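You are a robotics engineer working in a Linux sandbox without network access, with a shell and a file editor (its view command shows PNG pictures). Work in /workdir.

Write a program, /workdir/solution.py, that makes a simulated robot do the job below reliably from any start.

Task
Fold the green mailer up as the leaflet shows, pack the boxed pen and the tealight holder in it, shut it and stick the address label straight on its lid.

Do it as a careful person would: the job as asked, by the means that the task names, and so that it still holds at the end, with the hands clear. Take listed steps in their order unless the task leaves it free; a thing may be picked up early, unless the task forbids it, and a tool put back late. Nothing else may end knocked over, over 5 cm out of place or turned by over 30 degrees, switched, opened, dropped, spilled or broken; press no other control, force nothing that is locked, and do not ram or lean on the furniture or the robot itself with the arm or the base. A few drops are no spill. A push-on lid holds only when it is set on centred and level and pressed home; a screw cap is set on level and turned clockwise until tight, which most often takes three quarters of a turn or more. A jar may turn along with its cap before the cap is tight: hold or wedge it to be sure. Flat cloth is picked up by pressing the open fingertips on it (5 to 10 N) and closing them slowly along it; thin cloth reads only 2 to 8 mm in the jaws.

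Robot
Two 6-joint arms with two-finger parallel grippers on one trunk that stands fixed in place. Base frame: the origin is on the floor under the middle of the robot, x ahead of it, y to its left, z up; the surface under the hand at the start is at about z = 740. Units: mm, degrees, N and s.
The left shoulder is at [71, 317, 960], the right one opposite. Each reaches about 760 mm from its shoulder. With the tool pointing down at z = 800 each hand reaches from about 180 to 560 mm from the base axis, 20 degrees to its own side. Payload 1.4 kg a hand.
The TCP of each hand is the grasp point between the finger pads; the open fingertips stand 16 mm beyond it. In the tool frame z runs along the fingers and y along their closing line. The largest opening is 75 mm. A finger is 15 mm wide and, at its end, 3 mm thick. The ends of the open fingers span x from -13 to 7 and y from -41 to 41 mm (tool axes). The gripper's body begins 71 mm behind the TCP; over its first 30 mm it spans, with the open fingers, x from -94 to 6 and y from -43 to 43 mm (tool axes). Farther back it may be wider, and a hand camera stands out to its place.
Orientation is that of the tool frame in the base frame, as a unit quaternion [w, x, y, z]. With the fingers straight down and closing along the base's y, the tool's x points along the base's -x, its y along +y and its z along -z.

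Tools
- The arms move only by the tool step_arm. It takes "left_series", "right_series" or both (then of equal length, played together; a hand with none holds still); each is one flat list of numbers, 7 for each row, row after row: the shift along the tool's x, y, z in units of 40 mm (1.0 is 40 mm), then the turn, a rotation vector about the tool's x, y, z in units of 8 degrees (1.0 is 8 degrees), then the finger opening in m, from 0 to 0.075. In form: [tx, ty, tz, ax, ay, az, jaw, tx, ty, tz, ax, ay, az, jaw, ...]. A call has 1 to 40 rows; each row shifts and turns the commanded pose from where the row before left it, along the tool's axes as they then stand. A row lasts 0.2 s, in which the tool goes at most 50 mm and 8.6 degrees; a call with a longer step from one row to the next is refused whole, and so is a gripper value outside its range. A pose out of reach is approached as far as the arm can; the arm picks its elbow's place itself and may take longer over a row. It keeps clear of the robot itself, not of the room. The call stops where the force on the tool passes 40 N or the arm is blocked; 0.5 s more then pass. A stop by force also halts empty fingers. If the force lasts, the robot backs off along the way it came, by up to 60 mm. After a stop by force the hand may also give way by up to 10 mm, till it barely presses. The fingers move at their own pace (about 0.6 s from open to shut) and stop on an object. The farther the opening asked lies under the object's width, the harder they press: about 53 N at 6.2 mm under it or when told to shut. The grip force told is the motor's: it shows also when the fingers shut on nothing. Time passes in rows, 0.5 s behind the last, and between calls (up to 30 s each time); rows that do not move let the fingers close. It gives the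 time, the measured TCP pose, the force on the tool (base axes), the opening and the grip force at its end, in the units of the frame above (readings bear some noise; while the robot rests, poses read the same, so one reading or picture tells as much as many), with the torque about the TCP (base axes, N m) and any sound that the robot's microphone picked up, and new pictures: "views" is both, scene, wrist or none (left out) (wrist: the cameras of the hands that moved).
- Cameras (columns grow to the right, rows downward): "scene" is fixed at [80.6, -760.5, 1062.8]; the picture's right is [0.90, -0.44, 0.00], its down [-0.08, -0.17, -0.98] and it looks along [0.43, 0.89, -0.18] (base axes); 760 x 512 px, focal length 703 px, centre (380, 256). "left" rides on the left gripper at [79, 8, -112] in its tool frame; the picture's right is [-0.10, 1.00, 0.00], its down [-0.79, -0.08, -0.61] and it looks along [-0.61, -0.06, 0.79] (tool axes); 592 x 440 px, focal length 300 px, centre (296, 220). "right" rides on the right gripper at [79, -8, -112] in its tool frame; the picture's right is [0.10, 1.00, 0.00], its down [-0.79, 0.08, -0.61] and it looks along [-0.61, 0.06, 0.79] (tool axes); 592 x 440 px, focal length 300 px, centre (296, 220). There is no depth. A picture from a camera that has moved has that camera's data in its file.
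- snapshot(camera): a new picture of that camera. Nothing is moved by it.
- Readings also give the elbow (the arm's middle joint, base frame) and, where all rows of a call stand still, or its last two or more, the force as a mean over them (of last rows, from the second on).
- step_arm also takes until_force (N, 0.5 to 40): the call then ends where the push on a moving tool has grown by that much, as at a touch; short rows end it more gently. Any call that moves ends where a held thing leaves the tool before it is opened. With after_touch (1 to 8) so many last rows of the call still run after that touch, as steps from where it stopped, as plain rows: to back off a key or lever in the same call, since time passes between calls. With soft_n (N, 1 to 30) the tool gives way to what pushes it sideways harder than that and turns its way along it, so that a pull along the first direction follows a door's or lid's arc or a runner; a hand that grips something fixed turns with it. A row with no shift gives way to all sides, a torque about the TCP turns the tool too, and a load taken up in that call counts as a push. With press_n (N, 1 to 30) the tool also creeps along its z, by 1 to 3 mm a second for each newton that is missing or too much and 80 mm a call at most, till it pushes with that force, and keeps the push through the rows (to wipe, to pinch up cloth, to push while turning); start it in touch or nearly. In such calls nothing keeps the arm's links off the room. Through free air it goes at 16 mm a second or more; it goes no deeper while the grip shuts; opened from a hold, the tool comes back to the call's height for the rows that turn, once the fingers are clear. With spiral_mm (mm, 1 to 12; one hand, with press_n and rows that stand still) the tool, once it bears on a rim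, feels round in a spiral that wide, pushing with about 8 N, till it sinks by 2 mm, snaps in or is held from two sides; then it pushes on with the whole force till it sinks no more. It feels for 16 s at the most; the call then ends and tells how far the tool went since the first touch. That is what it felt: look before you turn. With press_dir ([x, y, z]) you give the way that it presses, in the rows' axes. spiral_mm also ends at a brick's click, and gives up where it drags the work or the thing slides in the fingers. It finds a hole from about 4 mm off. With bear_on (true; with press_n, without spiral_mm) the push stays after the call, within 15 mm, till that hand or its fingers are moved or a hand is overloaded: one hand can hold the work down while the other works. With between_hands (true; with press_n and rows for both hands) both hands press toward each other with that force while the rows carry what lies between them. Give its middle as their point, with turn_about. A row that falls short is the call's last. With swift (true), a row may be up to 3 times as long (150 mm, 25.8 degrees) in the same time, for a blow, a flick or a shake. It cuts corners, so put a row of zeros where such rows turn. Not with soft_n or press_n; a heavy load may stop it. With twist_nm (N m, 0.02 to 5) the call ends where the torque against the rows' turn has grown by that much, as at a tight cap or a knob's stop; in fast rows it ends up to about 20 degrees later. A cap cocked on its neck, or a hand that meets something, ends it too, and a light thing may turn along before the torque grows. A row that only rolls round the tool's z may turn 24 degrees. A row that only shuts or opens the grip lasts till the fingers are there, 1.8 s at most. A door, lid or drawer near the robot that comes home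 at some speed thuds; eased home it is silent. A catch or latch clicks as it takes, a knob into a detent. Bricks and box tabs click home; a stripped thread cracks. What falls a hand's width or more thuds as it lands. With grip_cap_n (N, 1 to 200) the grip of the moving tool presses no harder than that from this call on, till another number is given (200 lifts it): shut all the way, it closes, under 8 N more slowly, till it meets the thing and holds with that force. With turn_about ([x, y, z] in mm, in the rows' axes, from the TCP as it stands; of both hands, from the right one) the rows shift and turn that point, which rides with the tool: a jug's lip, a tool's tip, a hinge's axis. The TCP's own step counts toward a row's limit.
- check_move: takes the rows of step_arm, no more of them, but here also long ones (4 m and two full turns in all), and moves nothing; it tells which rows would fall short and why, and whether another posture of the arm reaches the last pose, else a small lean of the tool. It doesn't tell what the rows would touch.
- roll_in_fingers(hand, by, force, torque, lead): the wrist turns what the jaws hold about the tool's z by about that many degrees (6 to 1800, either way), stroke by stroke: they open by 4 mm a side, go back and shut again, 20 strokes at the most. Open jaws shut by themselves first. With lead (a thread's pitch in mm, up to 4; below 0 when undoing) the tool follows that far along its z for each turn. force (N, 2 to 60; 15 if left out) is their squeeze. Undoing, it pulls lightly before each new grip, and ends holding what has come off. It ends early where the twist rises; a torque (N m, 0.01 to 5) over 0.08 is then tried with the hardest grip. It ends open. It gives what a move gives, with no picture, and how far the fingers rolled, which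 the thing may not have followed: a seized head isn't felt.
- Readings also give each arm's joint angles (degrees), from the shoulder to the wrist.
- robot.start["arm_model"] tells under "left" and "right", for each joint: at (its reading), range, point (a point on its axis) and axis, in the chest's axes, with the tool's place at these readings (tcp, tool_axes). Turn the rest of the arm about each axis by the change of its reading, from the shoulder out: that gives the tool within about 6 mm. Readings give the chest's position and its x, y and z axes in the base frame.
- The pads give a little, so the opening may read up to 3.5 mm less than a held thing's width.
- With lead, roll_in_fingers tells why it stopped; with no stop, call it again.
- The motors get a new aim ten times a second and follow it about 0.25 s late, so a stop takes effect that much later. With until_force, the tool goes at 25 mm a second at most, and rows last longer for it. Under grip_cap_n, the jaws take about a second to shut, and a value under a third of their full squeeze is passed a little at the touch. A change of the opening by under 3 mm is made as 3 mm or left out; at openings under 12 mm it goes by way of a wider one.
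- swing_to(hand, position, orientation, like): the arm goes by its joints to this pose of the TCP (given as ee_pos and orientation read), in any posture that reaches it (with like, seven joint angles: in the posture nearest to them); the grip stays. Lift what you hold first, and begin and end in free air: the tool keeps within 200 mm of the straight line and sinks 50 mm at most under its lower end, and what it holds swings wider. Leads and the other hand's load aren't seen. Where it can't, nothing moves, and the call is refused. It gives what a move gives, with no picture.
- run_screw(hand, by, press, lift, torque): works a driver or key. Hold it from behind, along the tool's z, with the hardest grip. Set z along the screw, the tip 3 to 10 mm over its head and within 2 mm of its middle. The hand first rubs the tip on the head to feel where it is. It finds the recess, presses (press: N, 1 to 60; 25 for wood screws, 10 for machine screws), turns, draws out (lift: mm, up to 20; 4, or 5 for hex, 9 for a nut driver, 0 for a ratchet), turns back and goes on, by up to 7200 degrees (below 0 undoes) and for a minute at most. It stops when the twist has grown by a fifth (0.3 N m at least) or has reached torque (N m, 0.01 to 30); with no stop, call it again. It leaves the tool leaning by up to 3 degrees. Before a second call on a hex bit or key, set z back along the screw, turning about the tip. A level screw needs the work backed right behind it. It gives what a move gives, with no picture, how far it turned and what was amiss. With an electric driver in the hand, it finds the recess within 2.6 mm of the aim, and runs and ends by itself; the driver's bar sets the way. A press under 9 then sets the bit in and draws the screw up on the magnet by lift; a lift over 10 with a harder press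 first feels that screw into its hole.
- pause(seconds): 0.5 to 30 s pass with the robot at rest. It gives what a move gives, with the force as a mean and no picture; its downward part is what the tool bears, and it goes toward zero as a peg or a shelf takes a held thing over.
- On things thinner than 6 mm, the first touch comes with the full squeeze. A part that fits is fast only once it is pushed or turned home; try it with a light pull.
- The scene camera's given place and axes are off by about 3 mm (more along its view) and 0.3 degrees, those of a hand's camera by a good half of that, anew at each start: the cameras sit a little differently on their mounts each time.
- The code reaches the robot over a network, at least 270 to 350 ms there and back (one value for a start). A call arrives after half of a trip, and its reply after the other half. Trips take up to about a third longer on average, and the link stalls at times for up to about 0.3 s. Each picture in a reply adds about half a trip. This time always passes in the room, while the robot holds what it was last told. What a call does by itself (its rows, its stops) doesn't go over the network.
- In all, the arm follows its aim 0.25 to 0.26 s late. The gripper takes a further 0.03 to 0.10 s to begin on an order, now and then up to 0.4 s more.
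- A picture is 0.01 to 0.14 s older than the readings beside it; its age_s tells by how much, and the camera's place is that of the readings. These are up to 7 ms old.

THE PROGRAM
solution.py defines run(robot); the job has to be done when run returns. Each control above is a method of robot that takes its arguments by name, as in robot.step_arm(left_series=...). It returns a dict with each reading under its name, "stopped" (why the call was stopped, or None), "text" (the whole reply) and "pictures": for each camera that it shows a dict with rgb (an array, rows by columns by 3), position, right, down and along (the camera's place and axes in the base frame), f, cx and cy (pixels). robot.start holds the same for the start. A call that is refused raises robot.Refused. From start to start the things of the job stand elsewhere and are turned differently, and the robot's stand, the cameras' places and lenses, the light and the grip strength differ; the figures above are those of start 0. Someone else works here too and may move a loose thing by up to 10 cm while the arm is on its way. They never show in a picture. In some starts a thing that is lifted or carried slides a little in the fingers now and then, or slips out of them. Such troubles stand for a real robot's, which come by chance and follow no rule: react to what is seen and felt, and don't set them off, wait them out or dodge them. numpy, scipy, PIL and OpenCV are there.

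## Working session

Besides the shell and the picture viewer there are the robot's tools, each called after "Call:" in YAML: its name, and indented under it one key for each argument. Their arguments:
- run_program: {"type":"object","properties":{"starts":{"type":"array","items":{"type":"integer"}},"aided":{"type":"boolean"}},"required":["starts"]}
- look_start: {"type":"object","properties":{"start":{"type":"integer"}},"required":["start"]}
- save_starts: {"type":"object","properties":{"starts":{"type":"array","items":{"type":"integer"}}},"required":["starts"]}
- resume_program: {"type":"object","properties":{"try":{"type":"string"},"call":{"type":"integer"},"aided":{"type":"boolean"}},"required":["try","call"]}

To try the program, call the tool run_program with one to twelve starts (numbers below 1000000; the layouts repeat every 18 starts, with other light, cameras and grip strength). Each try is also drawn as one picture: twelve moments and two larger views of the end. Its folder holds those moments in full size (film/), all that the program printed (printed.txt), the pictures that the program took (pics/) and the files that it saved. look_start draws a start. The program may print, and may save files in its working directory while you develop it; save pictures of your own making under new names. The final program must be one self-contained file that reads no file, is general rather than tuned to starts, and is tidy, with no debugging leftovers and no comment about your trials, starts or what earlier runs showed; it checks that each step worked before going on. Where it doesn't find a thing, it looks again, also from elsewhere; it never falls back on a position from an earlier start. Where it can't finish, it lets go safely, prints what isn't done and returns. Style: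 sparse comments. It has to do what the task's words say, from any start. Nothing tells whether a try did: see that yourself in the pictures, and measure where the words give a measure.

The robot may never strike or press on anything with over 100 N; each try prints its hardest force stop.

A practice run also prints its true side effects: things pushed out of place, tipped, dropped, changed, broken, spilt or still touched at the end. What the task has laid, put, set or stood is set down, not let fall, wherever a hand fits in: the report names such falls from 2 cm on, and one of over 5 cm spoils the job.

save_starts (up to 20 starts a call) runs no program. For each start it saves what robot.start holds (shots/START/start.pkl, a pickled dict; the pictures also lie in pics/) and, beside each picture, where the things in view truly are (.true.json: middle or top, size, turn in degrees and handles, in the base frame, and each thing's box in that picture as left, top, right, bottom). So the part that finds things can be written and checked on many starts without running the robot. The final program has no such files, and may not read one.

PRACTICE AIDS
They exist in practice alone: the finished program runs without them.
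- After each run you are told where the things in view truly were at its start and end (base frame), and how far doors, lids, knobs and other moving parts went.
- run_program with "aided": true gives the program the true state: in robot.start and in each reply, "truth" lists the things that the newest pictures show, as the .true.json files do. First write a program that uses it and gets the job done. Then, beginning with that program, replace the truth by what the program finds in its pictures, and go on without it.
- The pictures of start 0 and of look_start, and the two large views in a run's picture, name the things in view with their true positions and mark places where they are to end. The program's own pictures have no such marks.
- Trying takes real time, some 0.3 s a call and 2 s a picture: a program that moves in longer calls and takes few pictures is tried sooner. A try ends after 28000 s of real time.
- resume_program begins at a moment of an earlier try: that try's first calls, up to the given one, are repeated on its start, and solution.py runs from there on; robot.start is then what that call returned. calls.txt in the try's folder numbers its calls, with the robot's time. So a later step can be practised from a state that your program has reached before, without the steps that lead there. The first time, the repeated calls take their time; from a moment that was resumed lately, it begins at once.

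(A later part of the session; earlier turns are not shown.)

```bash
cd /workdir && wc -l src/*.py
```

```text
  121 src/00_head.py
  142 src/10_kin.py
  109 src/20_card.py
  300 src/30_sight.py
   84 src/34_desk.py
   80 src/36_things.py
  277 src/40_rig.py
   75 src/45_plan.py
  110 src/50_look.py
  180 src/60_walls.py
  191 src/65_sides.py
  112 src/70_pack.py
  103 src/75_shut.py
  122 src/80_label.py
   13 src/90_run.py
 2019 total
```

```bash
cd /workdir && cat src/00_head.py src/20_card.py src/40_rig.py
```

```text
"""Folds the green mailer, packs the pen and the tealight holder, shuts it and labels it."""
import copy
import functools
import itertools
import re

import cv2
import numpy as np
from scipy import ndimage
from scipy.optimize import least_squares
from scipy.sparse.csgraph import dijkstra
from scipy.spatial.transform import Rotation

DESK = 740.0
UP, FREE = np.array([0.0, 0.0, 1.0]), np.zeros(3)


class Failed(Exception):
    pass


def vec(*a):
    return np.array(a, float)


def unit(v):
    return v / np.linalg.norm(v)


def wrap(a):
    return (a + 180.0) % 360.0 - 180.0


def cosd(a):
    return np.cos(np.radians(a))


def sind(a):
    return np.sin(np.radians(a))


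def atan2d(y, x):
    return np.degrees(np.arctan2(y, x))


def rx(a):
    c, s = cosd(a), sind(a)
    return np.array([[1, 0, 0], [0, c, -s], [0, s, c]])


def ry(a):
    c, s = cosd(a), sind(a)
    return np.array([[c, 0, s], [0, 1, 0], [-s, 0, c]])


def rz(a):
    c, s = cosd(a), sind(a)
    return np.array([[c, -s, 0], [s, c, 0], [0, 0, 1]])


def rot(v):
    return cv2.Rodrigues(np.radians(np.asarray(v, float)))[0]


def rotvec(R):
    w = vec(R[2, 1] - R[1, 2], R[0, 2] - R[2, 0], R[1, 0] - R[0, 1]) / 2
    s, c = np.linalg.norm(w), (np.trace(R) - 1) / 2
    if c < -0.9:
        return np.degrees(Rotation.from_matrix(R).as_rotvec())
    return w * atan2d(s, c) / max(s, 1e-12)


def pose(p=(0, 0, 0), R=np.eye(3)):
    T = np.eye(4)
    T[:3, :3], T[:3, 3] = R, p
    return T


def inv(T):
    return pose(-T[:3, :3].T @ T[:3, 3], T[:3, :3].T)


def apply(T, P):
    return np.asarray(P, float) @ T[:3, :3].T + T[:3, 3]


def shifted(T, d):
    return pose(T[:3, 3] + d, T[:3, :3])


def blend(A, B, s):
    turn = rot(s * rotvec(A[:3, :3].T @ B[:3, :3]))
    return pose(A[:3, 3] + s * (B[:3, 3] - A[:3, 3]), A[:3, :3] @ turn)


def apart(A, B):
    return np.linalg.norm(A[:3, 3] - B[:3, 3]), np.linalg.norm(rotvec(A[:3, :3].T @ B[:3, :3]))


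def turn_about(point, turn):
    R = rot(turn)
    return pose(point - R @ np.asarray(point, float), R)


def grid(*axes):
    return np.stack(np.meshgrid(*axes, indexing='ij'), -1).reshape(-1, len(axes)).astype(float)


def ramp(x, table):
    """The row for x in a table whose first column rises."""
    table = np.array(table, float)
    return [np.interp(x, table[:, 0], column) for column in table.T[1:]]


def lying(place, z=DESK):
    """The frame, or frames, of something at x, y and yaw."""
    x, y, yaw = np.moveaxis(np.asarray(place, float), -1, 0)
    T = np.zeros(x.shape + (4, 4)) + pose(UP * z)
    T[..., 0, 3], T[..., 1, 3], T[..., 1, 0], T[..., 0, 1] = x, y, sind(yaw), -sind(yaw)
    T[..., 0, 0] = T[..., 1, 1] = cosd(yaw)
    return T
# ---------------------------------------------------------------- the blank
# Mailer frame: u to the right, v to the lid, z up from the desk, origin in the middle of the base.

CARD = 2.6
OUT = {'right': 1, 'left': -1}
OTHER = {'right': 'left', 'left': 'right'}
HALF_U, HALF_V, HEIGHT = 98.3, 59.0, 69.0
EAR_U, WING_U, LID = 94.8, 87.0, 114.5


class Panel:
    """A convex piece of card; the outline's last side is the crease to its parent."""

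    def __init__(self, name, parent, outline, cut):
        self.name, self.parent = name, parent
        self.corners = np.c_[np.array(outline, float), np.full(len(outline), CARD / 2)]
        self.middle = self.corners.mean(0)
        sides = np.roll(self.corners, -1, 0) - self.corners
        normals = np.cross(sides, UP) / np.linalg.norm(sides, axis=1)[:, None]
        self.normals = normals * np.sign(((self.corners - self.middle) * normals).sum(1))[:, None]
        self.offsets = (self.normals * self.corners).sum(1)
        self.pivot, self.axis = self.corners[0], np.cross(UP, self.normals[-1])
        rim = []
        for k, side in enumerate(sides):
            length = np.linalg.norm(side)
            count = max(1, int(length / 5))
            rim += [np.r_[self.corners[k] + side * t, self.normals[k], cut[k] == 'c']
                    for t in (np.arange(count) + 0.5) / count if length > 8 and cut[k] != '-']
        self.rim = np.array(rim)

    def outside(self, P):
        return (P @ self.normals.T - self.offsets).max(-1)


def make_panels():
    def both(half):
        return half + [(-u, v) for u, v in half[::-1]]

    # Sides are c: cut, f: fold, -: of no use to the eye.
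    panels = [Panel('base', None, both([(HALF_U, -HALF_V), (HALF_U, HALF_V)]), 'ffff'),
              Panel('front', 'base', both([(EAR_U, -HALF_V), (EAR_U, -128.3), (12, -128.3)]), 'fc-cff'),
              Panel('back', 'base', both([(EAR_U, HALF_V), (EAR_U, 128)]), 'ffff'),
              Panel('lid', 'back', both([(WING_U, 128), (WING_U, 242.5)]), 'ffff'),
              Panel('tuck', 'lid', both([(82, 242.5), (82, 286), (79.4, 296), (72, 303.2), (62, 305.8)]), 'cccccccccf')]
    ear = [(EAR_U, 64), (149.7, 64), (149.7, 111), (124.6, 124.7), (EAR_U, 126)]
    wing = [(WING_U, 130), (92, 131), (110, 138), (131, 157), (146.5, 180), (146.5, 216), (WING_U, 236.7)]
    for side, s in OUT.items():
        def strip(near, near_v, far, far_v):
            return [(s * near, -near_v), (s * far, -far_v), (s * far, far_v), (s * near, near_v)]

        panels += [Panel(side + '_front_ear', 'front', [(s * u, -v) for u, v in ear], 'ccccf'),
                   Panel(side + '_back_ear', 'back', [(s * u, v) for u, v in ear], 'ccccf'),
                   Panel(side + '_outer', 'base', strip(HALF_U, 60.6, 167.4, 60.6), 'cfcf'),
                   Panel(side + '_top', side + '_outer', strip(167.4, 56.6, 174, 56.6), '-f-f'),
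                   Panel(side + '_inner', side + '_top', strip(174, 56.4, 241.3, 53.4), 'cccf'),
                   Panel(side + '_wing', 'lid', [(s * u, v) for u, v in wing], '-cccccf')]
    return panels


PANELS = make_panels()
INDEX = {p.name: k for k, p in enumerate(PANELS)}
FOLDS = [p.name for p in PANELS[1:]]
RIM = np.vstack([p.rim for p in PANELS])
RIM_PANEL = np.concatenate([np.full(len(p.rim), k) for k, p in enumerate(PANELS)])
CARRIES = np.eye(len(PANELS))
for _k, _panel in enumerate(PANELS[1:], 1):
    CARRIES[_k] += CARRIES[INDEX[_panel.parent]]


def panel_frames(M, angles):
    frames = [M]
    for panel, angle in zip(PANELS[1:], angles):
        frames.append(frames[INDEX[panel.parent]] @ turn_about(panel.pivot, panel.axis * angle))
    return frames


def shaped(**folds):
    return panel_frames(np.eye(4), [folds.get(name, 0.0) for name in FOLDS])


def folded(panel, **folds):
    """Takes a panel of the flat blank to where these folds bring it."""
    return shaped(**folds)[INDEX[panel]]


def card_distance(frames, balls):
    """Distance of each ball from the nearest panel."""
    rows = []
    for panel, T in zip(PANELS, frames):
        P = apply(inv(T), balls[..., :3])
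        rows.append(np.hypot(np.maximum(panel.outside(P), 0), P[..., 2] - CARD / 2))
    return np.min(rows, 0) - CARD / 2 - balls[..., 3]


def on_panels(frames, P, panel):
    F = np.array(frames)[panel]
    return np.einsum('nij,nj->ni', F[:, :3, :3], P) + F[:, :3, 3]


def card_hit(frames, eye, P):
    """For rays from the eye through the points P: how far along (1 is at P) they first meet card."""
    first = np.full(len(P), np.inf)
    for panel, T in zip(PANELS, frames):
        e, Q = apply(inv(T), eye), apply(inv(T), P)
        face = CARD if e[2] > CARD / 2 else 0.0
        t = (face - e[2]) / np.where(np.abs(Q[:, 2] - e[2]) < 1e-6, 1e-6, Q[:, 2] - e[2])
        hit = (t > 0) & (panel.outside(e + (Q - e) * t[:, None]) < 0)
        first[hit] = np.minimum(first[hit], t[hit])
    return first
# ---------------------------------------------------------------- moving the arms

LAG = vec(0.15, 0.34, 0.25, 0.22, 0.2, 0.2)
STIFFNESS = vec(80, 80, 80, 30, 25, 25)
PARK = {side: pose((300, 340 * SIDE[side], 950), rz(-20 * SIDE[side]) @ ry(-10) @ DOWN) for side in SIDE}


def touch(point, R, x=0.0, y=0.0):
    """The pose that brings the fingertips, or a spot beside them, to a point."""
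    return pose(np.asarray(point, float) - R @ (TIP + vec(x, y, 0)), R)


class Arm:
    def __init__(self, side, reply):
        self.side, self.jaw, self.load = side, 75.0, []
        self.reset(reply)

    def reset(self, reply):
        self.command = read_pose(reply, self.side)
        self.joints = solve_arm(self.side, self.command)[0]
        self.lean, self.trim, self.push, self.rests = np.zeros(6), np.zeros(6), np.zeros(3), 0.2

    def rested(self, reply):
        """Where the free hand comes to rest tells what pose the robot is really aiming at."""
        self.rests += 1
        expected, found = chain(self.side, self.joints + self.trim)[0], read_pose(reply, self.side)
        nearer = blend(expected, found, max(0.15, 1 / self.rests, 1 - 3 / (apart(expected, found)[0] + 0.1)))
        self.command = nearer @ inv(expected) @ self.command

    def lead_in(self, steps):
        joints, jaw, push = steps[0]
        return [(self.joints + s * (joints - self.joints), jaw, s * push) for s in (0.25, 0.5, 0.75)] + steps

    def row(self, joints, jaw, push):
        """Rows that take the joints there, allowing for their friction and for a push on something."""
        self.lean = np.clip(self.lean + (joints - self.joints) / 0.15, -1, 1)
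        self.trim *= np.exp(-np.abs(joints - self.joints) / 10)
        self.joints, self.jaw, self.push = joints, jaw, push
        T, points, axes = chain(self.side, joints)
        torque = np.cross(axes, apply(T, TIP) - points) @ push / 1000
        goal = chain(self.side, joints + self.lean * LAG + self.trim + np.degrees(torque / STIFFNESS))[0]
        step, self.command = inv(self.command) @ goal, goal
        return list(step[:3, 3] / 40) + list(rotvec(step[:3, :3]) / 8) + [np.clip(jaw, 0, 75) / 1000]


class Rig:
    """The robot, moved by true poses. A way is a list of stops: pose, jaw opening and push."""

    def __init__(self, robot):
        self.robot, self.reply = robot, robot.start
        self.arms = {side: Arm(side, self.reply) for side in SIDE}
        self.track, self.holder, self.desk, self.places, self.clicks = Tracker(), None, None, {}, 0

    def read_joints(self, side):
        return solve_arm(side, read_pose(self.reply, side))[0]

    def tool(self, side):
        return true_pose(side, self.read_joints(side), self.track.error(side))

    def aim(self, side):
        return true_pose(side, self.arms[side].joints, self.track.error(side))

    def gap(self, side):
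        return self.reply[side + '_finger_gap']

    def parts(self, side):
        return arm_parts(side, self.tool(side), self.gap(side))

    def screens(self):
        """What may stand between a camera and the card, apart from the arms."""
        plinth = grid([100, 172], np.linspace(-520, 520, 27), [780, 872], [0])
        feeder = grid([-60, 60], [-43, 99], [0, FEEDER_TOP], [3])
        return [plinth] + [moved(lying(self.places[LABEL]), feeder) for _ in range(LABEL in self.places)]

    def views(self):
        views = [View(name, picture) for name, picture in self.reply.get('pictures', {}).items()]
        for view in views:
            if view.name != 'scene':
                view.joints = self.read_joints(view.name)
                self.track.mount.setdefault(view.name, inv(read_pose(self.reply, view.name)) @ view.given)
            view.T = self.track.camera(view)
            for side in SIDE:
                view.hide(self.parts(side)[:3] if side == view.name else self.parts(side), view.clear)
            view.screened = view.clear.copy()
            view.hide(self.screens(), view.screened)
        return views

    def snap(self, *cameras):
        """Pictures from these cameras; those of the last move are used where there are any."""
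        for camera in cameras:
            pictures = self.reply.get('pictures') or {}
            if camera not in pictures:
                self.reply = {**self.reply, 'pictures': {**pictures, **self.robot.snapshot(camera=camera)['pictures']}}
        return self.views()

    def play(self, steps, watch=False, views=None, **options):
        """Plays lists of (joints, jaw, push), one for each arm that moves, in the same time."""
        count = max(len(s) for s in steps.values())
        steps = {side: [s[k] for k in np.rint(np.linspace(0, len(s) - 1, count)).astype(int)] for side, s in steps.items()}
        if self.holder and self.holder not in steps:
            arm = self.arms[self.holder]
            steps[self.holder] = [(arm.joints, arm.jaw, np.r_[-0.6 * push[:2], arm.push[2]])
                                  for _, _, push in steps[OTHER[self.holder]]]
        while count:
            series = {side + '_series': [float(n) for step in s[:40] for n in self.arms[side].row(*step)]
                      for side, s in steps.items()}
            if views and count <= 40:
                series['views'] = views
            try:
                self.reply = self.robot.step_arm(**series, **options)
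                trouble = self.reply['stopped'] or 'short' in self.reply['text'] and 'a move fell short'
            except self.robot.Refused as refusal:
                trouble = str(refusal)
            self.clicks += 'click' in self.reply['text']
            if trouble:
                for side in steps:
                    self.arms[side].reset(self.reply)
                slip = re.search(r'row (\d+).*held thing left', trouble)
                if watch or not slip:
                    raise Failed(trouble)
                steps = {side: self.arms[side].lead_in(s[int(slip[1]) - 1:]) for side, s in steps.items()}
            else:
                steps = {side: s[40:] for side, s in steps.items()}
            count = max(len(s) for s in steps.values())

    def line(self, side, way, speed=12.0):
        """Steps along straight lines through the stops of a way."""
        arm, error, offset = self.arms[side], self.track.error(side), pose(TIP)
        last, steps = (self.aim(side) @ offset, arm.jaw, arm.push), []
        for goal in [(T @ offset, jaw, vec(*push)) for T, jaw, push in way]:
            distance, angle = apart(last[0], goal[0])
            count = int(np.ceil(max(distance / speed, angle / 5, abs(goal[1] - last[1]) / 15,
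                                    np.linalg.norm(goal[2] - last[2]) / 5, 1)))
            for s in np.arange(1, count + 1) / count:
                joints, margin = joints_for(side, blend(last[0], goal[0], s) @ inv(offset), error)
                if margin < 0.5:
                    raise Failed(f'the {side} arm does not reach there')
                steps.append((joints, last[1] + s * (goal[1] - last[1]), last[2] + s * (goal[2] - last[2])))
            last = goal
        return steps

    def move(self, side, way, speed=12.0, **options):
        self.play({side: self.line(side, way, speed)}, **options)

    def grip(self, side, jaw, rows=3, **options):
        arm = self.arms[side]
        self.play({side: [(arm.joints, jaw, arm.push)] * rows}, **options)

    def let_go(self, side, jaw=30, back=0.0, up=0.0, **options):
        T, self.holder = self.aim(side), None if self.holder == side else self.holder
        away = shifted(T @ pose((0, 0, -back)), UP * up)
        self.move(side, [(T, jaw / 2, FREE), (T, jaw, FREE), (away, jaw, FREE)], **options)

    def settle(self, side, within=1.0):
        """Takes up what friction has left between the aim and the free hand."""
        arm = self.arms[side]
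        for _ in range(3):
            if np.linalg.norm(apply(self.tool(side), TIP) - apply(self.aim(side), TIP)) < within:
                return
            arm.trim += np.clip(arm.joints - self.read_joints(side), -1.5, 1.5) * 0.8
            self.play({side: [(arm.joints, arm.jaw, arm.push)]})

    def room(self, side, T, jaw):
        """The least distance of an arm from everything known, for a pose or a stack of poses."""
        balls = joined(arm_parts(side, T, jaw)[:-1] + [moved(T, load) for load in self.arms[side].load])
        things = self.desk.distance(balls) if self.desk else block_distance(PLINTH, balls[..., :3]) - balls[..., 3]
        gaps = [balls[..., 2] - balls[..., 3] - DESK, card_distance(self.track.frames(), balls), things]
        return np.minimum(np.min(gaps, 0).min(-1), between(balls, joined(self.parts(OTHER[side]))) - 14)

    def route(self, side, goal, jaw):
        """Postures that take an arm to the goal through free air."""
        error, start = self.track.error(side), self.aim(side)
        last, margin = joints_for(side, goal, error)
        if margin < 0.5:
            raise Failed(f'the {side} arm does not reach there')
        ends = (start, self.room(side, start, self.arms[side].jaw)), (goal, self.room(side, goal, jaw))

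        def spare(a, b):
            distance, angle = apart(chain(side, a)[0], chain(side, b)[0])
            T = np.array([true_pose(side, q, error) for q in np.linspace(a, b, 3 + int(max(distance / 18, angle / 8)))[1:]])
            need = [room - 2 + 0.1 * np.linalg.norm(T[:, :3, 3] - E[:3, 3], axis=1) for E, room in ends]
            return (self.room(side, T, jaw) - np.minimum(np.min(need, 0), 18)).min()

        def retreats(T):
            away = unit(arm_base(side) - T[:3, 3])
            poses = [shifted(T, UP * 60), T @ pose((0, 0, -70)), shifted(T, UP * 130), T @ pose((0, 0, -140)),
                     shifted(T, vec(0, SIDE[side] * 90, 90)), shifted(T, away * 90 + UP * 70)]
            return [q for q, margin in (joints_for(side, P, error) for P in poses) if margin > 1]

        nodes = [self.arms[side].joints, last, solve_arm(side, PARK[side])[0]] + retreats(start) + retreats(goal)
        weights, known = vec(6, 5, 4, 2, 2, 1), {}
        cost = np.array([[20 + np.linalg.norm((a - b) * weights) for b in nodes] for a in nodes])
        while True:
            before, path = dijkstra(cost, indices=0, return_predecessors=True)[1], [1]
            while path[0] != 0:
                path.insert(0, before[path[0]])
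            fresh = [leg for leg in zip(path[:-1], path[1:]) if leg not in known]
            if not fresh:
                return [nodes[k] for k in path]
            for i, k in fresh:
                known[i, k] = known[k, i] = spare(nodes[i], nodes[k])
                cost[i, k] = cost[k, i] = cost[i, k] + (known[i, k] < 0) * (3000 - 500 * known[i, k])

    def travel(self, side, goal, jaw=None, pace=1.0, **options):
        jaw = self.arms[side].jaw if jaw is None else jaw
        postures, steps = self.route(side, goal, jaw), []
        for a, b in zip(postures[:-1], postures[1:]):
            poses = [chain(side, q)[0] for q in np.linspace(a, b, 9)]
            distance, angle = 8 * np.max([apart(A, B) for A, B in zip(poses[:-1], poses[1:])], axis=0)
            count = int(np.ceil(max(distance / 40, angle / 7, 0.01) / pace))
            steps += [(q, jaw, FREE) for q in np.linspace(a, b, count + 1)[1:]]
        self.play({side: steps + steps[-1:]}, **options)
        self.arms[side].rested(self.reply)

    def park(self, *sides):
        for side in sides:
            if apart(self.aim(side), PARK[side])[0] > 40:
                self.travel(side, PARK[side])


def stance(camera, out=0.0, back=0.0):
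    """Fingers down; the camera sticks out toward an angle, and the tool leans outward and back."""
    return rot((-back, out, 0)) @ rz(camera) @ rx(180)


def natural(side, point, lean, spin=0.0, inward=0.0):
    """The fingers at a point, pointing down and away from the shoulder."""
    way = point - arm_base(side)
    return touch(point, rz(atan2d(way[1], way[0]) - inward * SIDE[side]) @ ry(-lean) @ rz(spin * SIDE[side]) @ DOWN)


def backed(stop, by, jaw):
    return stop[0] @ pose((0, 0, -by)), jaw, FREE


def raised(stop, by, jaw):
    return shifted(stop[0], UP * by), jaw, FREE


def mirrored(side, T):
    return vec(OUT[side], 1, 1, 1)[:, None] * T * vec(1, OUT[side], 1, 1)


class Hand:
    """A hand led in the mailer's frame as the right one would be; the left one does the mirror image."""

    def __init__(self, rig, side):
        self.rig, self.side = rig, side

    @property
    def other(self):
        return Hand(self.rig, OTHER[self.side])

    def travel(self, stop, **options):
        self.rig.travel(self.side, self.rig.track.M @ mirrored(self.side, stop[0]), stop[1], **options)

    def steps(self, way, speed=12.0, places=None):
        frames = lying([self.rig.track.place] * len(way) if places is None else places)
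        return self.rig.line(self.side, [(M @ mirrored(self.side, T), jaw, M[:3, :3] @ (vec(OUT[self.side], 1, 1) * push))
                                         for M, (T, jaw, push) in zip(frames, way)], speed)

    def move(self, way, speed=12.0, places=None, **options):
        """With places, the hand takes the mailer along to one for each stop."""
        self.rig.play({self.side: self.steps(way, speed, places)}, **options)
        if places is not None:
            self.rig.track.x[PLACE] = places[-1]

    def press(self, way, most, speed=6.0):
        """Goes on stop by stop till the hand pushes that hard."""
        for stop in way:
            self.move([stop], speed)
            if np.linalg.norm(self.rig.reply[self.side + '_wrist_force']) > most:
                return

    def check_hold(self, what, least=1.0):
        if self.rig.gap(self.side) < least:
            raise Failed(f'the {self.side} hand has not got the {what}')
```

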